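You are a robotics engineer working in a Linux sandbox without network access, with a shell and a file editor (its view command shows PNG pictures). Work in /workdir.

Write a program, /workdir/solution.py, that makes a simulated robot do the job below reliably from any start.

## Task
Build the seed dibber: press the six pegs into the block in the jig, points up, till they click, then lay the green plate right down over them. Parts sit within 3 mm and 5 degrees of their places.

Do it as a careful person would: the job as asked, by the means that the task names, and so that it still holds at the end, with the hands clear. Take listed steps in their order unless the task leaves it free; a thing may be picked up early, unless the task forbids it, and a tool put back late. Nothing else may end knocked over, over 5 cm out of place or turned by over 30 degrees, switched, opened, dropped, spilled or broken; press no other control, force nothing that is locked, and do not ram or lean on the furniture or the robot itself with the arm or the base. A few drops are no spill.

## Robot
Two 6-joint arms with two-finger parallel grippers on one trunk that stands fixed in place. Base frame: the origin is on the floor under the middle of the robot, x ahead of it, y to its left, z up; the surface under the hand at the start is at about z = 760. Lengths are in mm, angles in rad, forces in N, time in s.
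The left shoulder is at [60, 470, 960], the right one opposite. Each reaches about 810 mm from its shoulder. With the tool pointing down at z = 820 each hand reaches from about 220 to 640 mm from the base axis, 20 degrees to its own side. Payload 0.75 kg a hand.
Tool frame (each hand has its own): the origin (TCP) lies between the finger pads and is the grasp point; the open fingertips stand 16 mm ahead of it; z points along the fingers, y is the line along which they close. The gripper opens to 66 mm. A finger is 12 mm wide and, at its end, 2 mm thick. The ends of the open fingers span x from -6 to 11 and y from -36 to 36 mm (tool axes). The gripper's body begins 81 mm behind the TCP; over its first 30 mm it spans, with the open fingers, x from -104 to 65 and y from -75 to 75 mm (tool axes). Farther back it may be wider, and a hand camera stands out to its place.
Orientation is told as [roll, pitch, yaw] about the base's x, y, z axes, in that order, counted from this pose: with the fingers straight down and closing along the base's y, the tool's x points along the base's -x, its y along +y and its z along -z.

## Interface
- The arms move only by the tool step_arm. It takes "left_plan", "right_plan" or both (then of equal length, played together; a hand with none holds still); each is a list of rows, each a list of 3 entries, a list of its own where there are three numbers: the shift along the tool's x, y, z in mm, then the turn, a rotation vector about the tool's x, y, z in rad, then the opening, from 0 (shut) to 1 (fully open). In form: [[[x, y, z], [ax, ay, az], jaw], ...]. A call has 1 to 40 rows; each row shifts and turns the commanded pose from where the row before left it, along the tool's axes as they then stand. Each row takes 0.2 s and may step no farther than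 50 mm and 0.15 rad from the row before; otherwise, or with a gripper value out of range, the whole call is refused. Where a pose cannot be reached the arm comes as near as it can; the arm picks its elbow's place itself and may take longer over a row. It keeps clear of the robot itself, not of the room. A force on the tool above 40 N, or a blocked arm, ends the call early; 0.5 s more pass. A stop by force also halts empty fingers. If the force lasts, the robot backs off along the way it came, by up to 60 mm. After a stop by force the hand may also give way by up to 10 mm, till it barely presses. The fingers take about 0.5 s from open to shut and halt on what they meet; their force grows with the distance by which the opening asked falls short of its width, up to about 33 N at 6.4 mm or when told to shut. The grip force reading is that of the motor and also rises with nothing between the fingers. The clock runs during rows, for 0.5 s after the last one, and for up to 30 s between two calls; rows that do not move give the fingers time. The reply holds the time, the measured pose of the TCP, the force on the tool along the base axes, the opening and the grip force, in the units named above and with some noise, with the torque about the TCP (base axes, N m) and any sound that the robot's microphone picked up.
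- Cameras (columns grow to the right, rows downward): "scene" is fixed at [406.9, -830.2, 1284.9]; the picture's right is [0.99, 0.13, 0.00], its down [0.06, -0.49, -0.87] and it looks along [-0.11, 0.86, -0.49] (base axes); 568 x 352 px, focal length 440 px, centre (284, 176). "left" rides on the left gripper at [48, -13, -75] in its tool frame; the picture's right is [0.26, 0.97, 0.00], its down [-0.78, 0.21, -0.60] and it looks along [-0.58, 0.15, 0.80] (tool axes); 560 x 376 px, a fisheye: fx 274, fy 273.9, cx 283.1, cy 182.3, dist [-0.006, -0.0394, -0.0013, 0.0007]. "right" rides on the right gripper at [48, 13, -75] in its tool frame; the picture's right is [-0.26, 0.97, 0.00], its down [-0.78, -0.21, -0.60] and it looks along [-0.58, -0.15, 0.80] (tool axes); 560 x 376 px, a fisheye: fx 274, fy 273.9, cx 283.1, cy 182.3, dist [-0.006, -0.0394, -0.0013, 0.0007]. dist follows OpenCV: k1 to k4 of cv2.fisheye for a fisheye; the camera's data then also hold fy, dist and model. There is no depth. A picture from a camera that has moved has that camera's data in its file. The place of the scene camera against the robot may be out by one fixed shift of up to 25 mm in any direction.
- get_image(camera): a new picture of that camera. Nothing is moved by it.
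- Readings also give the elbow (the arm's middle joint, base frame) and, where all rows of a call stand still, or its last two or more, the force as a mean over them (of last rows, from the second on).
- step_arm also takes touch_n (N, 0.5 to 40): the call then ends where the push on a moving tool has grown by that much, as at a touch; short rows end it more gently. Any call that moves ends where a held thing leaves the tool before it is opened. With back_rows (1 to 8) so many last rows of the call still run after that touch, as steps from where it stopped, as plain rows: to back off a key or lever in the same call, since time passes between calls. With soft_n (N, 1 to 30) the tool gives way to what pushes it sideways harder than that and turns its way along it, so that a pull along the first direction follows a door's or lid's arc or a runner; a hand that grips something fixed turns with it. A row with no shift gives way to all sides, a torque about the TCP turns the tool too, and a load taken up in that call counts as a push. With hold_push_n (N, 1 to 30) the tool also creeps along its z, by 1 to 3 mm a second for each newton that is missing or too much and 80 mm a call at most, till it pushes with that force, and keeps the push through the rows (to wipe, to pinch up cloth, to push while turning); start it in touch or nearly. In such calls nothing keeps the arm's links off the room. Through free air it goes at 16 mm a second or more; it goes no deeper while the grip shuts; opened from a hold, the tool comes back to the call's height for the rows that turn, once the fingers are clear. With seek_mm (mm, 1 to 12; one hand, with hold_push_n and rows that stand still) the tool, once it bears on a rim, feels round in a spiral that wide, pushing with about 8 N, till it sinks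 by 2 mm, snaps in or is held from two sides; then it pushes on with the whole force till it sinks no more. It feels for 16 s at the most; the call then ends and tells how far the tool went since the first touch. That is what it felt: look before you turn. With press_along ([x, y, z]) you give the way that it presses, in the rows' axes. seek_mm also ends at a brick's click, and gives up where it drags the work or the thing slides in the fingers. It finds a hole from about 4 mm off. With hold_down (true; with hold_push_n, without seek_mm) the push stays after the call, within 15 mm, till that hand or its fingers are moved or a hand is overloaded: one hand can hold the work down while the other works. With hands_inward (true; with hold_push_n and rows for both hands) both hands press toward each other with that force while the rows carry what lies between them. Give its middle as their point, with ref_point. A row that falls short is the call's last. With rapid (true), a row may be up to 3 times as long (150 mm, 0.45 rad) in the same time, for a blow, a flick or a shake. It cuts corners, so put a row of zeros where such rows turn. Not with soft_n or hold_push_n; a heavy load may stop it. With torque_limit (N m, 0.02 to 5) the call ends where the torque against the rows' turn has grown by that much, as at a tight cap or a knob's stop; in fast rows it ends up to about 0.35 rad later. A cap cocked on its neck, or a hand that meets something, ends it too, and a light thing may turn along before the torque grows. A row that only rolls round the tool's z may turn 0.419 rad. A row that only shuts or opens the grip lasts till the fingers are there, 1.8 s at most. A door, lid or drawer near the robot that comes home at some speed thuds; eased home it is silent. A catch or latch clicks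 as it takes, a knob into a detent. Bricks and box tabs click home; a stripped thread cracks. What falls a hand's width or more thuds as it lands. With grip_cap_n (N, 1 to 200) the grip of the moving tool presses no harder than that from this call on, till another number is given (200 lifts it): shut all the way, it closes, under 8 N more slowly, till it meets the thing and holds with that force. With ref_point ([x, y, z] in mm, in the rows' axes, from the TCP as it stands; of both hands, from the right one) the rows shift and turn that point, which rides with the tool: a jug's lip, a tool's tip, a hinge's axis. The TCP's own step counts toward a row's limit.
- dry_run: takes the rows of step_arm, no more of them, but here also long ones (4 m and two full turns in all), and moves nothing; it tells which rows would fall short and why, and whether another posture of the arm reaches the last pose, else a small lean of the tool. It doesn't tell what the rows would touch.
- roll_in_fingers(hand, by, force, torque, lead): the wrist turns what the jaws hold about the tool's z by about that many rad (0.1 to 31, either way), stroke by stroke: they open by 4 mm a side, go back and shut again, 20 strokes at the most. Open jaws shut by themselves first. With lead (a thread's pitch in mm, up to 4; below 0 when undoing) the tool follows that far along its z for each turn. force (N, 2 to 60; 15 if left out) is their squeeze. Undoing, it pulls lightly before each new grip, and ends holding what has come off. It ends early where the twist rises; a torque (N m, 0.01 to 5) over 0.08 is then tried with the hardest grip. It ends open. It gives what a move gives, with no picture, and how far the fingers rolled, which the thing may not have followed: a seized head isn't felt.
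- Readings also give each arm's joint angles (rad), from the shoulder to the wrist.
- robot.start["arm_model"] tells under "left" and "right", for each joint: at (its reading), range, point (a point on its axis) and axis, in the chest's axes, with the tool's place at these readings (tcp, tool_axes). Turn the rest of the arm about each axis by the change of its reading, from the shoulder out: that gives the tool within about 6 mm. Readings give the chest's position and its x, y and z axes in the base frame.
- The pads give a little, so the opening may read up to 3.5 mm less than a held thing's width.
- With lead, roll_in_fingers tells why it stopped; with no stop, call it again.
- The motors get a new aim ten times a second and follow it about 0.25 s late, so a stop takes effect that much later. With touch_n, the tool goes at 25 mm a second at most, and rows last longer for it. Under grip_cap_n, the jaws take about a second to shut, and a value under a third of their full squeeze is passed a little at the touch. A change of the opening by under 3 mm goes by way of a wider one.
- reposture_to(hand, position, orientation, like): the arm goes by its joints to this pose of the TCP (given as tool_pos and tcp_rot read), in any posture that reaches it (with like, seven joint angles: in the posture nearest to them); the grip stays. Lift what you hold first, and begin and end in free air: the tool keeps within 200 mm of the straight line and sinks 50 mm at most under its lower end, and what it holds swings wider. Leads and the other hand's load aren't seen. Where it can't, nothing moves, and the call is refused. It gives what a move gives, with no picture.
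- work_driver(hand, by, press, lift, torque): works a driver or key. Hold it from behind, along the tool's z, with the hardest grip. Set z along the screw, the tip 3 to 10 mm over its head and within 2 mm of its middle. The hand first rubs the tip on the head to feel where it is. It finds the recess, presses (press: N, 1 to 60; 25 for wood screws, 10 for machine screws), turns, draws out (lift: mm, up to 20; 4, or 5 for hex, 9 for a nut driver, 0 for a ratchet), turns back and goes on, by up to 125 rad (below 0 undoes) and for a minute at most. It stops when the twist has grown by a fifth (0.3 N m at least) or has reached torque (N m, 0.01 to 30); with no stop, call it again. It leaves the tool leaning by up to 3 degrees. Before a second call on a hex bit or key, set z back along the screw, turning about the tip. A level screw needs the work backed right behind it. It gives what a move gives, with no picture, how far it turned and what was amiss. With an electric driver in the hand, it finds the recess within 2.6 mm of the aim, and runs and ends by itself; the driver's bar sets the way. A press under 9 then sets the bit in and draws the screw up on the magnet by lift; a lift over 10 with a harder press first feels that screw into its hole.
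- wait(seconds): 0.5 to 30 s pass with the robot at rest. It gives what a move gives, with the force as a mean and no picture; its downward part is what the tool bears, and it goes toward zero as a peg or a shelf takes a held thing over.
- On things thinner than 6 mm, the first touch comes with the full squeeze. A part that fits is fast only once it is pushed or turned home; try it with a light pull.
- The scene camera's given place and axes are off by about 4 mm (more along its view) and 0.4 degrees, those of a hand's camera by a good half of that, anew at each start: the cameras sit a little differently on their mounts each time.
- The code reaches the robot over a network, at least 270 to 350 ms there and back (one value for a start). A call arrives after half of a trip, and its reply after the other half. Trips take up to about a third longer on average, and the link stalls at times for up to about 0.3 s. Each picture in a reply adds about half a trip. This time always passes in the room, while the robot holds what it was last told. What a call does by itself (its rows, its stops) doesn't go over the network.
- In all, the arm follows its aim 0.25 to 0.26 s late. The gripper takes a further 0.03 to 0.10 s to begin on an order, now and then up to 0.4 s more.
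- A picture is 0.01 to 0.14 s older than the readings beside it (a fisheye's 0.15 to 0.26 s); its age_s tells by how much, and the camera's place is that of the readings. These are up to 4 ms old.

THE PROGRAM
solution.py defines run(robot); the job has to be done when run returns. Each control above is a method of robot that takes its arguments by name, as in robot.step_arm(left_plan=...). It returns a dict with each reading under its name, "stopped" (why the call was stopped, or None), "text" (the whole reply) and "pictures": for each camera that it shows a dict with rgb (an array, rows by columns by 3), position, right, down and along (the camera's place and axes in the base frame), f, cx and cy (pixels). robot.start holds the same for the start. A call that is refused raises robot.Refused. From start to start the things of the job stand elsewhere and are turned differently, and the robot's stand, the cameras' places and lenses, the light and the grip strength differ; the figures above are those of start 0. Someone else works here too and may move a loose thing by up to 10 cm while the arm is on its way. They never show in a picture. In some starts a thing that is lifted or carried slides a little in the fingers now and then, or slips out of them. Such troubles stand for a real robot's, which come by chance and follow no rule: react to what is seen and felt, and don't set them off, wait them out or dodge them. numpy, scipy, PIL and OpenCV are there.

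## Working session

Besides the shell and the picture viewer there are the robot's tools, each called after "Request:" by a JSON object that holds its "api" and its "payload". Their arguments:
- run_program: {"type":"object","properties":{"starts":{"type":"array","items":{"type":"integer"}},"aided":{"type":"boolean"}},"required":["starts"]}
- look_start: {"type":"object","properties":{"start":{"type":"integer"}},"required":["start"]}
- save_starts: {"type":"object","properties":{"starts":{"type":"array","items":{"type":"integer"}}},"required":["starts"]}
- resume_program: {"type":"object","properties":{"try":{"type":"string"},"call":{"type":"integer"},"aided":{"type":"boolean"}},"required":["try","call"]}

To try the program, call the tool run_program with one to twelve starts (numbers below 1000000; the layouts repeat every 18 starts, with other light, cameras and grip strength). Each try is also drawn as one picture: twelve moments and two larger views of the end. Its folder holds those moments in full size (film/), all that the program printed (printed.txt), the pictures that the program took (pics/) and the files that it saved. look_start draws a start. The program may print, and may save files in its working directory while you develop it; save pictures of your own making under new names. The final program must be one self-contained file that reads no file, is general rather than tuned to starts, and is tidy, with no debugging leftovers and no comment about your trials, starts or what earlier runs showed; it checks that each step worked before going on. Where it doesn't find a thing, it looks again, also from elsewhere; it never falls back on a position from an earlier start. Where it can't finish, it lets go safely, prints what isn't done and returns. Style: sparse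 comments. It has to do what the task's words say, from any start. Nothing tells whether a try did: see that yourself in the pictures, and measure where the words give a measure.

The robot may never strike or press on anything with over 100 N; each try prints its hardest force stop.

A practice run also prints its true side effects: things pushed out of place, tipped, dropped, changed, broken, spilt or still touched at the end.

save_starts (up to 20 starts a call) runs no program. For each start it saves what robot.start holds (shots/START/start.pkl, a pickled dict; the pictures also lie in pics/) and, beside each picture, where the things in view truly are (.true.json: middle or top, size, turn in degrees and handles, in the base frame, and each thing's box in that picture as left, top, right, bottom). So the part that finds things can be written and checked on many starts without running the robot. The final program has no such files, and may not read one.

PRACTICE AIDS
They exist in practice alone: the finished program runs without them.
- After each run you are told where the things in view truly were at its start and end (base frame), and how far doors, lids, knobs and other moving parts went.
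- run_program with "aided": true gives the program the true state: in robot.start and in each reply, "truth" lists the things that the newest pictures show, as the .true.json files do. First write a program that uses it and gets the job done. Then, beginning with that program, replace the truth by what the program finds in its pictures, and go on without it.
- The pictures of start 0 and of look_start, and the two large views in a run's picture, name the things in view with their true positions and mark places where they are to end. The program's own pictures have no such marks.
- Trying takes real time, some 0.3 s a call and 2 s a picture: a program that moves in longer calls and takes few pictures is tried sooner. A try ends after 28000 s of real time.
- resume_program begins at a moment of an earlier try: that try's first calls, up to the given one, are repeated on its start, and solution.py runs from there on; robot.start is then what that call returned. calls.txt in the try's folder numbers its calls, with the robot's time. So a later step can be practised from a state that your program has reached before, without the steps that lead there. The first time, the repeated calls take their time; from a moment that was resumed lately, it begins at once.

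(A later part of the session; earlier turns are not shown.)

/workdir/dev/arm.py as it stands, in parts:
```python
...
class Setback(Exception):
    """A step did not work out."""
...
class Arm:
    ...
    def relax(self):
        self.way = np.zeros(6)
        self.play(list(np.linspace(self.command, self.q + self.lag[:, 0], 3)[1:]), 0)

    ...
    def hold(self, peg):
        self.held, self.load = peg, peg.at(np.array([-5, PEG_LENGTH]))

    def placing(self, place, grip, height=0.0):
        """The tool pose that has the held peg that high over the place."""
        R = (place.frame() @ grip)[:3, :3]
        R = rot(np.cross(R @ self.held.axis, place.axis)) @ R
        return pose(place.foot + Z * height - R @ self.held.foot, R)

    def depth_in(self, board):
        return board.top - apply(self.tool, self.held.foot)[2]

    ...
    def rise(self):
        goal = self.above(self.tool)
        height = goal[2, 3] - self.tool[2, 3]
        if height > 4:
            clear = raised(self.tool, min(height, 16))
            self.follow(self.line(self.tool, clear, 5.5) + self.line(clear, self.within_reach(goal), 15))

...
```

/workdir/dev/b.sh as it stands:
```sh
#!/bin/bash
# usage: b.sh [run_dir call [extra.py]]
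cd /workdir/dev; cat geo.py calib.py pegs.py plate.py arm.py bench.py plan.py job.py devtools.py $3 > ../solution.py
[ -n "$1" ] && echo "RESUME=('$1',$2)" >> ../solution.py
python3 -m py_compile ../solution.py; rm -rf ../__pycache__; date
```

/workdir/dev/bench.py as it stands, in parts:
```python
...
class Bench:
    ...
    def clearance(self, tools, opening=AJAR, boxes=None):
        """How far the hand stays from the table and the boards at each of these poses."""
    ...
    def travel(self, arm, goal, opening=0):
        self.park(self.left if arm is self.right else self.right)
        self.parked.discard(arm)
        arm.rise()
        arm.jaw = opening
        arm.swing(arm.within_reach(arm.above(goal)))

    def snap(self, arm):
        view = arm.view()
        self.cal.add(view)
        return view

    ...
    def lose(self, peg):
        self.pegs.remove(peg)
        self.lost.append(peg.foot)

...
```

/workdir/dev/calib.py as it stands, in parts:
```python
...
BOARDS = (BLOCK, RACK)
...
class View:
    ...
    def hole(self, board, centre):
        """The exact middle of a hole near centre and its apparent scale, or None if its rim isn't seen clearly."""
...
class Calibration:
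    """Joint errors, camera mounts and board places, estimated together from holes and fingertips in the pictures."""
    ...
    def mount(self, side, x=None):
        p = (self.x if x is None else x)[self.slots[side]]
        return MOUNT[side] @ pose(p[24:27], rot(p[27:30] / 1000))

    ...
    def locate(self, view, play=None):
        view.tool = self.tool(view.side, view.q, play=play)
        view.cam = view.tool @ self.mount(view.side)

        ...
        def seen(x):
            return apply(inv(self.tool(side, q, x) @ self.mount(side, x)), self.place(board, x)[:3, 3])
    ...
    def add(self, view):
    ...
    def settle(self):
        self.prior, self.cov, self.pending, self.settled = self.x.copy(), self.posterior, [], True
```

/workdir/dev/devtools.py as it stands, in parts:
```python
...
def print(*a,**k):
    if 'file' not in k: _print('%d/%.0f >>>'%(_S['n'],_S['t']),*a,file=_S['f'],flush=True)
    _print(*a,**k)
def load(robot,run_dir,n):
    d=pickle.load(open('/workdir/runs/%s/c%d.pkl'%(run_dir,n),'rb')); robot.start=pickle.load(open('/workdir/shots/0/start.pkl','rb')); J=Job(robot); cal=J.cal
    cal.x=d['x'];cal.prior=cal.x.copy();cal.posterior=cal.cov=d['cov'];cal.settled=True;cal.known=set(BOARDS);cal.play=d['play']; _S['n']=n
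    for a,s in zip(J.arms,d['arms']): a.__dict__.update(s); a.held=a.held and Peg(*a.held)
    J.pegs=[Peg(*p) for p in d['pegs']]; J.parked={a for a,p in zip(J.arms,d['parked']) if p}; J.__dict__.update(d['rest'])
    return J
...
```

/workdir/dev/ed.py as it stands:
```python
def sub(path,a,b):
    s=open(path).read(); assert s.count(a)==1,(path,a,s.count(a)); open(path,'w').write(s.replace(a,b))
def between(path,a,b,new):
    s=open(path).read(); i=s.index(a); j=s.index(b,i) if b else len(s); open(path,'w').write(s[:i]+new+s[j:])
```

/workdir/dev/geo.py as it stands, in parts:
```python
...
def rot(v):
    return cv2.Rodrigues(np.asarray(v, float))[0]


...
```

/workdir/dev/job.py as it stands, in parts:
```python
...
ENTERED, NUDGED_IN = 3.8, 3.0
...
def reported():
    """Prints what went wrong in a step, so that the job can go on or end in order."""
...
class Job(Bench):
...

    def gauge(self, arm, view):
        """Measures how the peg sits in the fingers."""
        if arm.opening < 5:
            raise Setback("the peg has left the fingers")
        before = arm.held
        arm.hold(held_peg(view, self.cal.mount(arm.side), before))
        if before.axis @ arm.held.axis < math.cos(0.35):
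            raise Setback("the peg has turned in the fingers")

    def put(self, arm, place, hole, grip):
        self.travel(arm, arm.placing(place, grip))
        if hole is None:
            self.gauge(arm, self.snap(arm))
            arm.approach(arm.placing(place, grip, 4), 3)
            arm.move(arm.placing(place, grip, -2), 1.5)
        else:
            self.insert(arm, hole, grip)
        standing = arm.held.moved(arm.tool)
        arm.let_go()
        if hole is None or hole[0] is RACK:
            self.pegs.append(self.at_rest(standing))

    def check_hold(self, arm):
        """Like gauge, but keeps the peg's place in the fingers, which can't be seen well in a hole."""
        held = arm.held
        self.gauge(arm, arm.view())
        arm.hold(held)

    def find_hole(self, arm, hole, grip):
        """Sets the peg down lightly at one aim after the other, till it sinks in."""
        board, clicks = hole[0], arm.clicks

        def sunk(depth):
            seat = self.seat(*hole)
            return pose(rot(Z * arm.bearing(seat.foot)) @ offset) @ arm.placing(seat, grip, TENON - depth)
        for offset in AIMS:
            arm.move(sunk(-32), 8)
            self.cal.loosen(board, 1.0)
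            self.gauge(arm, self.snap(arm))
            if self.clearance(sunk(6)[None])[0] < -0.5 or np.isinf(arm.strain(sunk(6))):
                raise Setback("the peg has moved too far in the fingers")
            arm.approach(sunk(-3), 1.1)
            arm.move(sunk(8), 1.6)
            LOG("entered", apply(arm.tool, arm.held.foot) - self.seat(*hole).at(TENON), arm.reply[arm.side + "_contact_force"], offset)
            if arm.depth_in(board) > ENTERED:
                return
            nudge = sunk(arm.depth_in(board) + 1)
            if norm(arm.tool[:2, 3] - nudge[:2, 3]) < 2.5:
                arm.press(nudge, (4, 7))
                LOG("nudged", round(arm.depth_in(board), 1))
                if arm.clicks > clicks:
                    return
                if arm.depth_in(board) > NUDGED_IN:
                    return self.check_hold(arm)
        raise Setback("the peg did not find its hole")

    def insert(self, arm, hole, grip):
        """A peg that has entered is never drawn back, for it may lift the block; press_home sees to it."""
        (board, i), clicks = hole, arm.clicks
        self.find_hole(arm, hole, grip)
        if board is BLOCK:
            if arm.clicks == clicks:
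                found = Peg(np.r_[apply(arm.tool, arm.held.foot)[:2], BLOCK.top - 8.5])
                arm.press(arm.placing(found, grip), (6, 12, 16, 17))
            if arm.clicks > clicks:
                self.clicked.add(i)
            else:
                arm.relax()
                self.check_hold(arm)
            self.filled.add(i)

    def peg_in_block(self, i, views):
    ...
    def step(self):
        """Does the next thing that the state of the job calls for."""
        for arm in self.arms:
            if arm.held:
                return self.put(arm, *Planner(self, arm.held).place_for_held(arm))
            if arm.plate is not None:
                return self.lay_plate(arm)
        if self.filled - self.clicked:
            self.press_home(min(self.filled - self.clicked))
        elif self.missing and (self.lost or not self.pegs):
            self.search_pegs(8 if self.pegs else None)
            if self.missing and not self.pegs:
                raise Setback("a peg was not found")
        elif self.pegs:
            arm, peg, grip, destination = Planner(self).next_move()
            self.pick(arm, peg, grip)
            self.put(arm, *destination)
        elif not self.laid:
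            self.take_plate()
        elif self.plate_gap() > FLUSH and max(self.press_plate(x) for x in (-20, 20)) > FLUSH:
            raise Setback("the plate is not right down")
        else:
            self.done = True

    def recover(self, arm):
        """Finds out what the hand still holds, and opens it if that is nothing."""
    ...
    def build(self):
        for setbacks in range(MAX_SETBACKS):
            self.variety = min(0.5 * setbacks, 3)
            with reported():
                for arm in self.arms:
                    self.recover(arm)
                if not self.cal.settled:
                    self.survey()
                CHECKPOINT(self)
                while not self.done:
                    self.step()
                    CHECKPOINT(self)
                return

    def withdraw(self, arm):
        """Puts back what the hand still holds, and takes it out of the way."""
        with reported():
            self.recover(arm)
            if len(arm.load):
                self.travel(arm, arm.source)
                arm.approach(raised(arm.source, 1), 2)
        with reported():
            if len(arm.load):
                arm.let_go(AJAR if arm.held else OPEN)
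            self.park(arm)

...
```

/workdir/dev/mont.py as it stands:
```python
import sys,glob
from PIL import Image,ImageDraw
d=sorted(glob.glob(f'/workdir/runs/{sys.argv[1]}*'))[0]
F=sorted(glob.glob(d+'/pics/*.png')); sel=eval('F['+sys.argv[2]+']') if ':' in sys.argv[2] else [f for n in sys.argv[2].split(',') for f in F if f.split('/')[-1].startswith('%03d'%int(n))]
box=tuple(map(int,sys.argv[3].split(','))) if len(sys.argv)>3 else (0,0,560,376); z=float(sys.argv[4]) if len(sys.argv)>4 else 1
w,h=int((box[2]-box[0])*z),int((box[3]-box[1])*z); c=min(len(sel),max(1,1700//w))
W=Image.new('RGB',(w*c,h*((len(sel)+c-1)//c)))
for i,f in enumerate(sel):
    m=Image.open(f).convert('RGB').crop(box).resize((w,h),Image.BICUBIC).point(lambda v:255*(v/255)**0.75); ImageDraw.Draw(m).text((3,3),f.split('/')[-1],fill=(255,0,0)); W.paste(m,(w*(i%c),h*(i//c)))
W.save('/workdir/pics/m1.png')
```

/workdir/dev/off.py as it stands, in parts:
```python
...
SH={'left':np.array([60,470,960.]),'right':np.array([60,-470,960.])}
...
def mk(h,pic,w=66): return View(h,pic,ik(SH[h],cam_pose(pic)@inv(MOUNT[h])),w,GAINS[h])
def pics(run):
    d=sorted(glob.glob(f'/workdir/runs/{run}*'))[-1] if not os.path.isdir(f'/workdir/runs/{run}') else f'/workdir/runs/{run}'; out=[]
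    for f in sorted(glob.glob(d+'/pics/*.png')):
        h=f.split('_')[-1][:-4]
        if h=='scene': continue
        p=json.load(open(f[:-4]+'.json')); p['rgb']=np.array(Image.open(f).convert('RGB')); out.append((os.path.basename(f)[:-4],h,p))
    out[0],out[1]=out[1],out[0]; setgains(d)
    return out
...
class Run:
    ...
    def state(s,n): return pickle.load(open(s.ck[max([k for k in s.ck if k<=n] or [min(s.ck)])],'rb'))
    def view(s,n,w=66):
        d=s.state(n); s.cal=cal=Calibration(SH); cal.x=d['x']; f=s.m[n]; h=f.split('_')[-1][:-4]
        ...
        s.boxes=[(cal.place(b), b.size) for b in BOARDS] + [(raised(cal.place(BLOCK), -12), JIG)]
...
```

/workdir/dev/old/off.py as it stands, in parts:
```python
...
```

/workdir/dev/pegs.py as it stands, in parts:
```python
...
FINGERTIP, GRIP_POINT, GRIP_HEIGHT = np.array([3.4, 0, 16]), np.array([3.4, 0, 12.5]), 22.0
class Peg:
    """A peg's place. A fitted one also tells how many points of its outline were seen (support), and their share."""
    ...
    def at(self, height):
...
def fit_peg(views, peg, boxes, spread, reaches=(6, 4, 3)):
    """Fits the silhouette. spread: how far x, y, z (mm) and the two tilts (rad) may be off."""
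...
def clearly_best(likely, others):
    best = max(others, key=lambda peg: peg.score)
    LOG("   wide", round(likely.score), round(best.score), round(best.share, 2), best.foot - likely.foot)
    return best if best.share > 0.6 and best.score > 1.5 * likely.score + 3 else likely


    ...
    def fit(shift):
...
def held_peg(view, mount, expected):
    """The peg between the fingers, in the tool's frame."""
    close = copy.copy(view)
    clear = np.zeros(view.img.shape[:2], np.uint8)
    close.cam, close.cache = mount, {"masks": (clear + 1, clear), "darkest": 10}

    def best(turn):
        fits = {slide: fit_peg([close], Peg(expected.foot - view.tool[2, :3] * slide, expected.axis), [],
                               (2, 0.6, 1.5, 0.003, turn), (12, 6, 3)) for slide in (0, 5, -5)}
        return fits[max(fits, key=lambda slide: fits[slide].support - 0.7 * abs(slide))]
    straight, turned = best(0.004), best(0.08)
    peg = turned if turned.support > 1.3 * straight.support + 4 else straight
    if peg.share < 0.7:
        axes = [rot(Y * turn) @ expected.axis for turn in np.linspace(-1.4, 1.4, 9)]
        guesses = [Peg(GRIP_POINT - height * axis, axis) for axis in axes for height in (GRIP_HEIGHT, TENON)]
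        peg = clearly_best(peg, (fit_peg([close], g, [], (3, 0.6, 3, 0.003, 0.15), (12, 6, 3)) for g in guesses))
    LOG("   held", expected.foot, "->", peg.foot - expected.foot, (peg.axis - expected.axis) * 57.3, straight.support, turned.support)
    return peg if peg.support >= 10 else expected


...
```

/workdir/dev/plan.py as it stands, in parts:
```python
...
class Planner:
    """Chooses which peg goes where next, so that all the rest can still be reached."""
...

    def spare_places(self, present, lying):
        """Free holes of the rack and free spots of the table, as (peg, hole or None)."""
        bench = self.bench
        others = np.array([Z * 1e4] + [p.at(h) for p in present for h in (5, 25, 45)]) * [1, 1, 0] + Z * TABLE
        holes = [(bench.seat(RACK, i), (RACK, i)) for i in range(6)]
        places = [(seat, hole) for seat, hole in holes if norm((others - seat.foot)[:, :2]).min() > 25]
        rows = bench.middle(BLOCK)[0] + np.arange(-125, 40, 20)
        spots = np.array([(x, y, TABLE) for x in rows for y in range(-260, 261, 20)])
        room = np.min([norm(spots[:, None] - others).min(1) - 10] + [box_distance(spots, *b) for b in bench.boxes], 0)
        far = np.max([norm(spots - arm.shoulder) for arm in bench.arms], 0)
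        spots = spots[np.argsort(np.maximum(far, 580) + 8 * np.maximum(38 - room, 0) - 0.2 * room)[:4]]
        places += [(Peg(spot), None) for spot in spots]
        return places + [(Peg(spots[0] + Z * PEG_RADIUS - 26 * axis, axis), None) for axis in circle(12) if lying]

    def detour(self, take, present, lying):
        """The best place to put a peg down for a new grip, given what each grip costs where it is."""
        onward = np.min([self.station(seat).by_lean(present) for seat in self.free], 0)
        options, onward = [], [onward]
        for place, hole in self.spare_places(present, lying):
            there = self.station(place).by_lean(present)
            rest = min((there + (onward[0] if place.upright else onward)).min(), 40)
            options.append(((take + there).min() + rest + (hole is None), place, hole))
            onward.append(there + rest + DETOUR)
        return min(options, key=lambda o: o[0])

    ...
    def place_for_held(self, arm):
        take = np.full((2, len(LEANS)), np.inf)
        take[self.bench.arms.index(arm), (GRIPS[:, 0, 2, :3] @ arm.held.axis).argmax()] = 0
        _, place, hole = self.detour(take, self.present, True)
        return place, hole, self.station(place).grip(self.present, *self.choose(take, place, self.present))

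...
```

View /workdir/pics/m1.png

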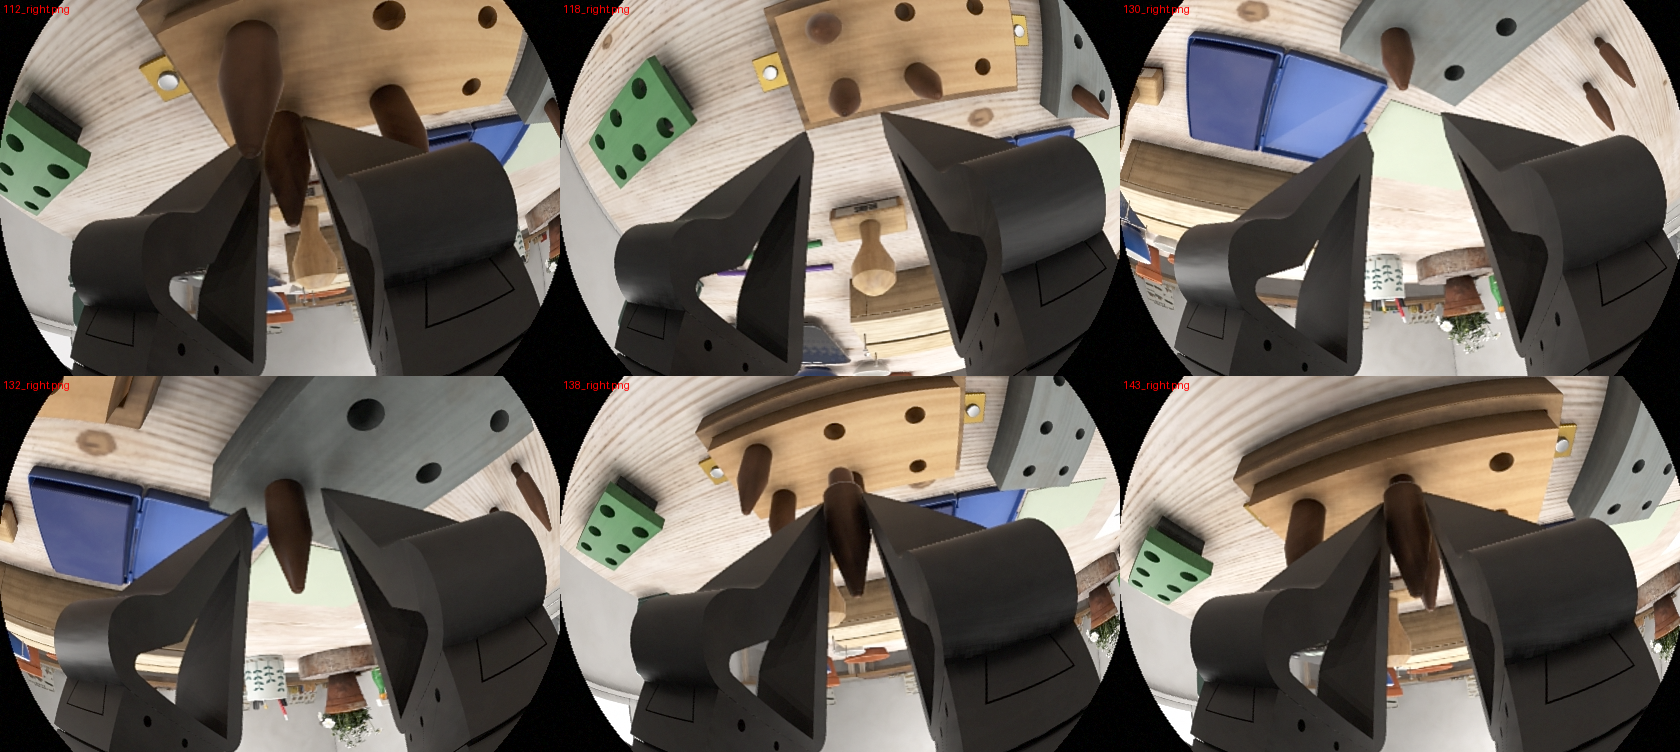

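```bash
cd /workdir/dev; cat > t35.py <<'EOF'
exec(open('off.py').read())
P={n:(h,p) for n,h,p in pics('030_start69')}
cal=Calibration(SH)
for n,(h,p) in list(P.items())[:14]: cal.add(mk(h,p))
cal.settle()
for lean in (20,25,30,35):
    ax=rot(-Y*math.radians(lean))@-Z*[-1,1,1]; held=Peg(GRIP_POINT-22*ax,ax); print('lean',lean,held.axis*10)
    for n in ('138_right','143_right'):
        v=mk(*P[n],13.5); cal.locate(v); held=held_peg(v,cal.mount('right'),held); print(n,held.foot,held.axis*10,held.share,held.at(22)-GRIP_POINT)
EOF
export OMP_NUM_THREADS=1; python3 t35.py; grep -h -B1 "   held" ../runs/0{19,20,21,22,23,27,28,29}_*/log.txt | grep -A1 wide | grep -v '^--' | cut -c1-110 | head -70
```

```text
lean 20 [-3.4  0.  -9.4]
   wide 24 32 0.79 [-0.1 -0.3  1.1]
   held [10.9  0.  33.2] -> [ 1.3  0.2 -3.2] [-0.1  0.3  0. ] 35 41
138_right [12.2  0.2 30. ] [-3.4  0.  -9.4] 0.6862745098039216 [ 1.2  0.3 -3.2]
   wide 12 16 0.66 [  4.7   0.1 -26.3]
   held [12.2  0.2 30. ] -> [-0.6 -0.1  0.1] [ 0. -0. -0.] 20 20
143_right [11.6  0.1 30.1] [-3.4  0.  -9.4] 0.6060606060606061 [ 0.7  0.2 -3.1]
lean 25 [-4.2  0.  -9.1]
   held [12.7  0.  32.4] -> [-0.6 -0.1 -1.1] [ 0. -0. -0.] 41 40
138_right [12.1 -0.1 31.3] [-4.2 -0.  -9.1] 0.7884615384615384 [-0.6 -0.1 -1.1]
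   wide 8 20 0.73 [  4.1   0.5 -27.1]
   held [12.1 -0.1 31.3] -> [  4.3   0.5 -27. ] [-33.1   0.   50.9] 17 19
143_right [16.4  0.4  4.3] [-10.   -0.   -0.2] 0.7297297297297297 [-9.   0.4 -8.6]
lean 30 [-5.   0.  -8.7]
   held [14.4  0.  31.6] -> [-2.4 -0.5  0.9] [ 0.1 -0.3 -0.1] 38 40
138_right [12.  -0.5 32.5] [-5.  -0.  -8.7] 0.7169811320754716 [-2.3 -0.6  0.9]
   wide 7 17 0.68 [  2.9   0.4 -25.7]
   held [12.  -0.5 32.5] -> [  4.6   1.1 -28.4] [-28.7   0.1  48.8] 16 18
143_right [16.6  0.6  4.1] [-10.   -0.   -0.2] 0.6756756756756757 [-8.8  0.5 -8.8]
lean 35 [-5.7  0.  -8.2]
   held [16.   0.  30.5] -> [-3.9 -0.1  0.7] [ 9.2  0.  -5.2] 26 40
138_right [12.1 -0.1 31.2] [-4.1  0.  -9.1] 0.7692307692307693 [-0.4 -0.1 -1.3]
   wide 8 19 0.71 [  4.1   0.4 -26.6]
   held [12.1 -0.1 31.2] -> [  4.2   0.5 -26.5] [-33.6  -0.   50.7] 17 19
143_right [16.3  0.4  4.7] [-10.   -0.   -0.3] 0.7105263157894737 [-9.1  0.4 -8.4]
155/349    wide 18 20 0.68 [ 1.6  0.1 -1.6]
155/349    held [22.2 -0.2 23.8] -> [ 0.4  0.1 -0.4] [-0.  -0.1  0. ] 29 31
154/332    wide 19 25 0.64 [ 0.7 -0.1 -1.6]
154/332    held [19.2  0.  24.2] -> [ 1.6 -0.  -0.5] [-0.  -0.2  0.1] 34 38
148/324    wide 15 19 0.68 [-0.3  0.  -0.1]
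148/324    held [12.3 -0.1 29.7] -> [ 0.5  0.1 -2.8] [ 0.  -0.1 -0. ] 25 25
150/326    wide 18 17 0.6 [-0.1 -0.   0.2]
150/326    held [12.8  0.1 26.9] -> [-0.4 -0.   0.9] [ 0.   0.1 -0. ] 29 28
152/329    wide 13 16 0.68 [-0.1  0.1 -0.2]
152/329    held [12.5  0.  27.8] -> [-0.5 -0.2  2.2] [ 0.  0. -0.] 21 22
158/351    wide 6 12 0.83 [-7.9  1.5 -1.5]
158/351    held [12.  -0.2 30. ] -> [ 0.1 -0.1 -0.4] [-0.  0.  0.] 13 13
104/256    wide 19 22 0.7 [ 0.1  0.7 -1.7]
104/256    held [11.1  0.  29.6] -> [-0.9 -0.1 -0.4] [ 0.  -0.1 -0. ] 30 31
149/372    wide 12 17 0.58 [ 3.6 -0.2 -5. ]
149/372    held [-8.5 -0.  29.2] -> [ 3.3 -0.2 -9. ] [ 0.1 -0.   0.1] 20 19
307/884    wide 8 17 0.71 [ 5.5 -0.1  8.6]
307/884    held [-4.8  0.4 11.3] -> [ 1.9 -0.1  5.3] [-10.8   0.1 -15. ] 17 20
312/895    wide 20 21 0.69 [ 0.4  0.2 -0.6]
312/895    held [-2.9  0.3 16.6] -> [ 0.8 -0.5  1.6] [-0.2  0.2 -0.2] 32 33
159/338    wide 5 5 0.62 [ 0.9 -1.1  0.9]
159/338    held [ 6.8  0.7 33.1] -> [0.8 0.5 0.1] [-0. -0.  0.] 8 7
103/216    wide 13 16 0.69 [-0.  -0.5 -1.4]
103/216    held [ 9.3  0.2 30.6] -> [-0.4  0.1  0.6] [ 0.1  0.1 -0. ] 23 23
124/256    wide 5 10 0.49 [-3.4  1.5 -5.7]
124/256    held [12.3  0.1 33.5] -> [-1.2  0.3  0.7] [ 0.   0.1 -0. ] 15 15
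53/115    wide 20 27 0.79 [ 0.7  0.2 -1.1]
53/115    held [ 9.1  0.  34.1] -> [ 0.1 -0.4  0.1] [-0.1  0.1  0. ] 29 33
117/253    wide 18 21 0.71 [-0.2  0.  -0.1]
117/253    held [13.4  0.1 31.6] -> [ 0.2 -0.1 -0.5] [ 0.  0. -0.] 27 29
147/313    wide 7 10 0.55 [ 2.9  0.6 -8.1]
147/313    held [10.3 -0.  30.9] -> [-0.2  0.6 -1.8] [ 0.  0. -0.] 13 13
117/250    wide 15 14 0.54 [ 0.2 -0.  -0.3]
117/250    held [10.6  0.2 29.9] -> [ 0.8 -0.  -2.3] [-0. -0.  0.] 25 25
142/309    wide 24 24 0.59 [ 0.2 -0.  -0.3]
142/309    held [21.3  0.2 24.3] -> [1.7 0.1 0.8] [-0.  0.  0.] 40 39
128/255    wide 8 10 0.65 [ 0.5  1.  -3.1]
128/255    held [ 1.3 -0.3 33.6] -> [-1.  -0.3 -6.5] [ 0.1 -0.1 -0. ] 14 17
157/313    wide 4 7 0.71 [ 2.5  0.9 -5.8]
157/313    held [-1.8 -0.1 32. ] -> [-1.8 -0.5 -1.8] [ 0. -0.  0.] 7 8
186/377    wide 13 13 0.5 [-0.4  0.   0.6]
186/377    held [18.7  0.1 27. ] -> [0.2 0.  0. ] [ 0.   0.1 -0. ] 26 26
99/238    wide 28 31 0.74 [ 0.   0.1 -0.6]
99/238    held [10.9  0.  31. ] -> [ 0.3 -0.  -3. ] [ 0.1 -0.2 -0. ] 41 42
143/332    wide 8 12 0.55 [-0.7 -0.2 -0.2]
143/332    held [15.1  0.3 31.6] -> [-0.4  0.1  0. ] [ 0.   0.2 -0. ] 19 21
164/374    wide 6 7 0.41 [  3.1   0.5 -10.9]
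164/374    held [12.9  0.1 33.1] -> [-1.1  0.2  1.1] [ 0.   0.1 -0. ] 15 18
79/169    wide 9 21 0.92 [-5.7 -0.2  1.3]
79/169    held [ 6.  -0.1 30.4] -> [-4.9 -0.  -4. ] [ 7.9 -0.  -0.8] 14 22
111/232    wide 12 16 0.6 [-0.  -0.5 -1.8]
111/232    held [ 9.4  0.2 30.5] -> [-0.6  0.1  0.8] [ 0.1  0.1 -0. ] 24 26
117/242    wide 11 23 0.93 [-3.3 -0.4 -0.5]
117/242    held [ 8.8  0.3 31.3] -> [-4.  -0.3 -1.9] [ 8.5 -0.1 -2.3] 19 24
148/309    wide 6 9 0.67 [-1.1 -0.3 -0.8]
148/309    held [ 8.4  0.1 32. ] -> [-2.5  0.4 -4.2] [ 0.   0.1 -0. ] 13 14
78/182    wide 32 34 0.7 [-0.4 -0.1  0.6]
78/182    held [20.6 -0.2 23.4] -> [ 0.2  0.1 -0.3] [ 0.  -0.1 -0. ] 48 47
110/248    wide 25 27 0.7 [-0.1 -0.1  0.7]
110/248    held [13.2 -0.  30.4] -> [-0.4 -0.3  0.8] [-0.   0.2  0. ] 37 41
111/245    wide 6 7 0.48 [0.2 0.2 0.4]
111/245    held [13.1  0.1 30.6] -> [ 0.3 -0.1 -0.5] [-0.  0.  0.] 13 13
131/285    wide 7 6 0.5 [ 0.1 -0.3 -0.9]
131/285    held [ 6.7  0.1 32.7] -> [-0.2  0.2  0. ] [ 0.  0. -0.] 13 13
123/259    wide 13 17 0.79 [-2.2  0.1  0.3]
123/259    held [11.2 -0.1 30.3] -> [-1.2  0.  -4.2] [ 0.1 -0.1 -0. ] 20 24
171/357    wide 12 9 0.43 [ 0.1 -0.2 -0.5]
171/357    held [13.   0.3 31.2] -> [-3.5 -0.2  0.4] [ 9.3  0.  -4.3] 14 24
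213/446    wide 4 5 0.33 [-0.6 -0.3 -0.4]
213/446    held [12.4  0.2 31.1] -> [-0.4  0.2  0.3] [ 0.   0.1 -0. ] 15 16
```

```bash
cd /workdir/dev; grep -h -B3 "has turned" ../runs/0{19,20,21,22,23,27}_*/log.txt | cut -c1-120
cat > e22.py <<'EOF'
exec(open('ed.py').read())
sub('job.py','''        before = arm.held
        arm.hold(held_peg(view, self.cal.mount(arm.side), before))
        if before.axis @ arm.held.axis < math.cos(0.35):
            raise Setback("the peg has turned in the fingers")
''','''        seen = held_peg(view, self.cal.mount(arm.side), arm.held)
        if seen.axis @ arm.held.axis < math.cos(0.35):
            raise Setback("the peg seems to have turned in the fingers")
        arm.hold(seen)
''')
sub('job.py','''    def gauge(self, arm, view):
        """Measures how the peg sits in the fingers."""
''','''    def gauge(self, arm):
        """Measures how the peg sits in the fingers."""
''')
sub('job.py','held_peg(view, self','held_peg(self.snap(arm), self')
s=open('job.py').read().replace('self.gauge(arm, self.snap(arm))','self.gauge(arm)'); open('job.py','w').write(s)
sub('job.py','''    def check_hold(self, arm):
        """Like gauge, but keeps the peg's place in the fingers, which can't be seen well in a hole."""
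        held = arm.held
        self.gauge(arm, arm.view())
        arm.hold(held)
''','''    def put_aside(self, arm):
        """Looks at the held peg from another place, and puts it where it can be gripped anew."""
        arm.rise()
        arm.hold(held_peg(arm.view(), self.cal.mount(arm.side), arm.held))
        self.put(arm, *Planner(self, arm.held).place_for_held(arm))
''')
sub('job.py','''                if arm.clicks > clicks:
                    return
                if arm.depth_in(board) > NUDGED_IN:
                    return self.check_hold(arm)
''','''                if arm.clicks > clicks or arm.depth_in(board) > NUDGED_IN:
                    return
''')
sub('job.py','''            else:
                arm.relax()
                self.check_hold(arm)
''','')
sub('job.py','return self.put(arm, *Planner(self, arm.held).place_for_held(arm))','return self.put_aside(arm)')
sub('pegs.py','''        peg = clearly_best(peg, (fit_peg([close], g, [], (3, 0.6, 3, 0.003, 0.15), (12, 6, 3)) for g in guesses))
''','''        wide = [fit_peg([close], g, [], (3, 0.6, 3, 0.003, 0.15), (12, 6, 3)) for g in guesses]
        peg = clearly_best(peg, [fit for fit in wide if fit.support > 1.3 * peg.support + 2])
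''')
sub('pegs.py','best = max(others, key=lambda peg: peg.score)','best = max(others, key=lambda peg: peg.score, default=likely)')
EOF
python3 e22.py
cat > t36.py <<'EOF'
exec(open('off.py').read())
exec(open('job.py').read())
class Rb: start=pickle.load(open('/workdir/shots/0/start.pkl','rb'))
def loadJ(run_dir,n):
    R=Run(run_dir); d=R.state(n); J=Job(Rb); cal=J.cal
    cal.x=d['x'];cal.prior=cal.x.copy();cal.posterior=cal.cov=d['cov'];cal.settled=True;cal.known=set(BOARDS);cal.play=d['play']
    for a,s in zip(J.arms,d['arms']): a.__dict__.update(s); a.held=None
    J.pegs=[Peg(*p) for p in d['pegs']]; J.__dict__.update(d['rest']); return J
if __name__=='__main__':
  for r in ('029_start51','029_start58'):
    J=loadJ(r,90); J.pegs.pop()
    for arm in J.arms:
        for gp,h in (([3.4,0,12.5],22),([3.4,0,12.5],10),([3.4,0,12.5],34),([0,0,3],22),([10,0,0],12),([-4,0,0],12)):
            row=[]
            for turn in range(-120,121,30):
                ax=rot(Y*math.radians(turn))@-Z; arm.hold(Peg(gp-h*ax,ax))
                try: p,hole,g=Planner(J,arm.held).place_for_held(arm); row.append('%s%3.0f'%('R' if hole else 'U' if p.upright else 'L',J.clearance(arm.placing(p,g)[None])[0]))
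                except Setback: row.append('----')
            print(r,arm.side,gp,h,row)
EOF
export OMP_NUM_THREADS=1; time python3 t36.py
```

```text
182/393 press 7 [-2.2  3.6 -7.6] [-1.  -1.5 22.1  4.  -6.5 -3.1] [-0.1 -8.9 16.2 -0.1 -0.9 -0.2] [5.06, -7.8, 10.91] 0 1
183/393    wide 2 15 0.86 [-10.3  -0.3  -0.9]
183/393    held [ 8.6  0.2 32.2] -> [-8.8  0.1 -2. ] [21.8 -0.  -1.5] 7 6
183/393 >>> Setback: the peg has turned in the fingers
029_start51 left [3.4, 0, 12.5] 22 ['L  2', 'L  4', 'L  2', 'R  5', 'R  6', 'R  5', 'R  4', 'L  4', 'L  2']
029_start51 left [3.4, 0, 12.5] 10 ['L  2', 'L  4', 'L  2', 'U  5', 'U  6', 'U  5', 'L  2', 'L  4', 'L  2']
029_start51 left [3.4, 0, 12.5] 34 ['L  2', 'L  4', 'L  2', 'R 43', 'R 44', 'R 43', 'R 24', 'L  4', 'L  2']
029_start51 left [0, 0, 3] 22 ['----', '----', '----', 'U 10', 'U  9', 'U  7', '----', '----', '----']
029_start51 left [10, 0, 0] 12 ['----', '----', '----', '----', '----', '----', '----', '----', '----']
029_start51 left [-4, 0, 0] 12 ['----', '----', '----', '----', '----', '----', '----', '----', '----']
029_start51 right [3.4, 0, 12.5] 22 ['L  2', 'L  4', 'L  2', 'R  5', 'U 18', 'R  5', 'R  4', 'L  4', 'L  2']
029_start51 right [3.4, 0, 12.5] 10 ['L  2', 'L  4', 'L  2', 'U  5', 'U  6', 'U  5', 'L  2', 'L  4', 'L  2']
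029_start51 right [3.4, 0, 12.5] 34 ['L  2', 'L  4', 'L  2', 'R 43', 'U 30', 'R 43', 'R 23', 'L  4', 'L  2']
029_start51 right [0, 0, 3] 22 ['----', '----', '----', 'U 10', 'U  9', 'U  7', '----', '----', '----']
029_start51 right [10, 0, 0] 12 ['----', '----', '----', '----', '----', '----', '----', '----', '----']
029_start51 right [-4, 0, 0] 12 ['----', '----', '----', '----', '----', '----', '----', '----', '----']
029_start58 left [3.4, 0, 12.5] 22 ['L  2', 'L  4', 'L  2', 'R  5', 'R  6', 'R  5', 'R  4', 'L  4', 'L  2']
029_start58 left [3.4, 0, 12.5] 10 ['L  2', 'L  4', 'L  2', 'U  5', 'U  6', 'U  5', 'L  2', 'L  4', 'L  2']
029_start58 left [3.4, 0, 12.5] 34 ['L  2', 'L  4', 'L  2', 'R 28', 'R 44', 'R 43', 'R  9', 'L  4', 'L  2']
029_start58 left [0, 0, 3] 22 ['----', '----', '----', 'U 10', 'U  9', 'U  7', '----', '----', '----']
029_start58 left [10, 0, 0] 12 ['----', '----', '----', '----', '----', '----', '----', '----', '----']
029_start58 left [-4, 0, 0] 12 ['----', '----', '----', '----', '----', '----', '----', '----', '----']
029_start58 right [3.4, 0, 12.5] 22 ['L  1', 'L -0', 'L  2', 'R  5', 'R  6', 'R  5', 'R  4', 'L -0', 'L  2']
029_start58 right [3.4, 0, 12.5] 10 ['L  1', 'L  4', 'L  2', 'U  5', 'U  6', 'U  5', 'L  2', 'L  4', 'L  2']
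029_start58 right [3.4, 0, 12.5] 34 ['L  2', 'L -0', 'L  2', 'R 43', 'R 44', 'R 43', 'R 10', 'L  4', 'L  2']
029_start58 right [0, 0, 3] 22 ['----', '----', '----', 'U 10', 'U  9', 'U  7', '----', '----', '----']
029_start58 right [10, 0, 0] 12 ['----', '----', '----', '----', '----', '----', '----', '----', '----']
029_start58 right [-4, 0, 0] 12 ['----', '----', '----', '----', '----', '----', '----', '----', '----']
real	3m17.114s
user	3m13.051s
sys	0m2.142s
```

```bash
cd /workdir/dev; cat > e23.py <<'EOF'
exec(open('ed.py').read())
sub('plan.py','def spare_places(self, present, lying):','def spare_places(self, present, lying, gap):')
sub('plan.py','- 0.2 * room)[:4]]\n','- 0.2 * room)[:4]] + Z * gap\n')
sub('plan.py','def detour(self, take, present, lying):','def detour(self, take, present, lying, gap=0):')
sub('plan.py','self.spare_places(present, lying):','self.spare_places(present, lying, gap):')
sub('plan.py','''        _, place, hole = self.detour(take, self.present, True)
''','''        # A peg that has slid deep between the fingers can't be brought right down to the table.
        for gap in (0, 6, 12, 18):
            cost, place, hole = self.detour(take, self.present, True, gap)
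            if np.isfinite(cost):
                break
''')
sub('job.py','''place_for_held(arm))
''','''place_for_held(arm))
        self.lose(self.pegs[-1])
''')
sub('job.py','"""Looks at the held peg from another place, and puts it where it can be gripped anew."""','"""Looks at the held peg from another place and puts it down, to be found and gripped anew."""')
EOF
python3 e23.py; sed -i "s/('029_start51','029_start58')/('029_start58',)/; s/((\[3.4,0,12.5\],22),(\[3.4,0,12.5\],10),(\[3.4,0,12.5\],34),/(/; s/'%s%3.0f'%(/'%s%3.0f@%.0f'%(/; s/\[None\])\[0\]))/[None])[0],p.foot[2]))/" t36.py; export OMP_NUM_THREADS=1; time python3 t36.py
```

```text
029_start58 left [0, 0, 3] 22 ['L  1@774', 'L  0@774', 'L  4@780', 'U 10@760', 'U  9@760', 'U  7@760', 'L  1@774', 'L  0@774', 'L  4@780']
029_start58 left [10, 0, 0] 12 ['L -0@780', 'L  4@780', 'L  0@774', 'U  4@772', 'U  2@766', 'U  5@766', 'L -0@780', 'L  4@780', 'L  0@774']
029_start58 left [-4, 0, 0] 12 ['L  1@774', 'L  4@780', 'L  5@786', 'U  5@766', 'U  2@766', 'U  4@772', 'L  1@774', 'L  4@780', 'L  5@786']
029_start58 right [0, 0, 3] 22 ['L  1@774', 'L  0@774', 'L  4@780', 'U 10@760', 'U  9@760', 'U  7@760', 'L  1@774', 'L  0@774', 'L  0@780']
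029_start58 right [10, 0, 0] 12 ['L -0@780', 'L  4@780', 'L  0@774', 'U  4@772', 'U  2@766', 'U  5@766', 'L -0@780', 'L -0@780', 'L  0@774']
029_start58 right [-4, 0, 0] 12 ['L  1@774', 'L -0@780', 'L  5@786', 'U  5@766', 'U  2@766', 'U  4@772', 'L  1@774', 'L  4@780', 'L  5@786']
real	1m49.482s
user	1m46.341s
sys	0m3.002s
```

```bash
cd /workdir/dev; cat > e24.py <<'EOF'
exec(open('ed.py').read())
sub('job.py','''            self.recover(arm)
            if len(arm.load):
                self.travel(arm, arm.source)''','''            self.recover(arm)
            if arm.held:
                self.put_aside(arm)
        with reported():
            if len(arm.load):
                self.travel(arm, arm.source)''')
sub('job.py','"""Puts back what the hand still holds','"""Puts down what the hand still holds')
EOF
python3 e24.py
cat > stress2.py <<'EOF'
_G=dict(n=0)
_gauge=Job.gauge
def gauge(J,arm):
    _G['n']+=1
    if _G['n']==1+int(abs(J.left.robot.start['left_tool_pos'][0])*10)%6: raise Setback('TEST turned')
    _gauge(J,arm)
Job.gauge=gauge
EOF
./b.sh "" "" stress2.py; awk '{printf "%s",substr($4,1,1)}' ../runs/030_start70/calls.txt; echo; python3 mont.py 030_start70 15: 130,0,430,260 0.7
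```

```text
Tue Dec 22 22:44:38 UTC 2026
ssgsgsgsgsgsgssgsgsgsgsgsgsgssgssssgssssgssssgssssgsssssssssgsgssssgsssssssgssssgssssssssgsgssssgsssssssgssssgsssssssssgssgssssgsssssssgsssssssgssssssssgsssssgsssssssssgsgssssgssssssgsssssgssssssgsssssgsssssgssssssssssssgssgssssgsssssgsssgssssssssgsssssgsssssssssgsgssgsssssgsgssssssgsgs
```

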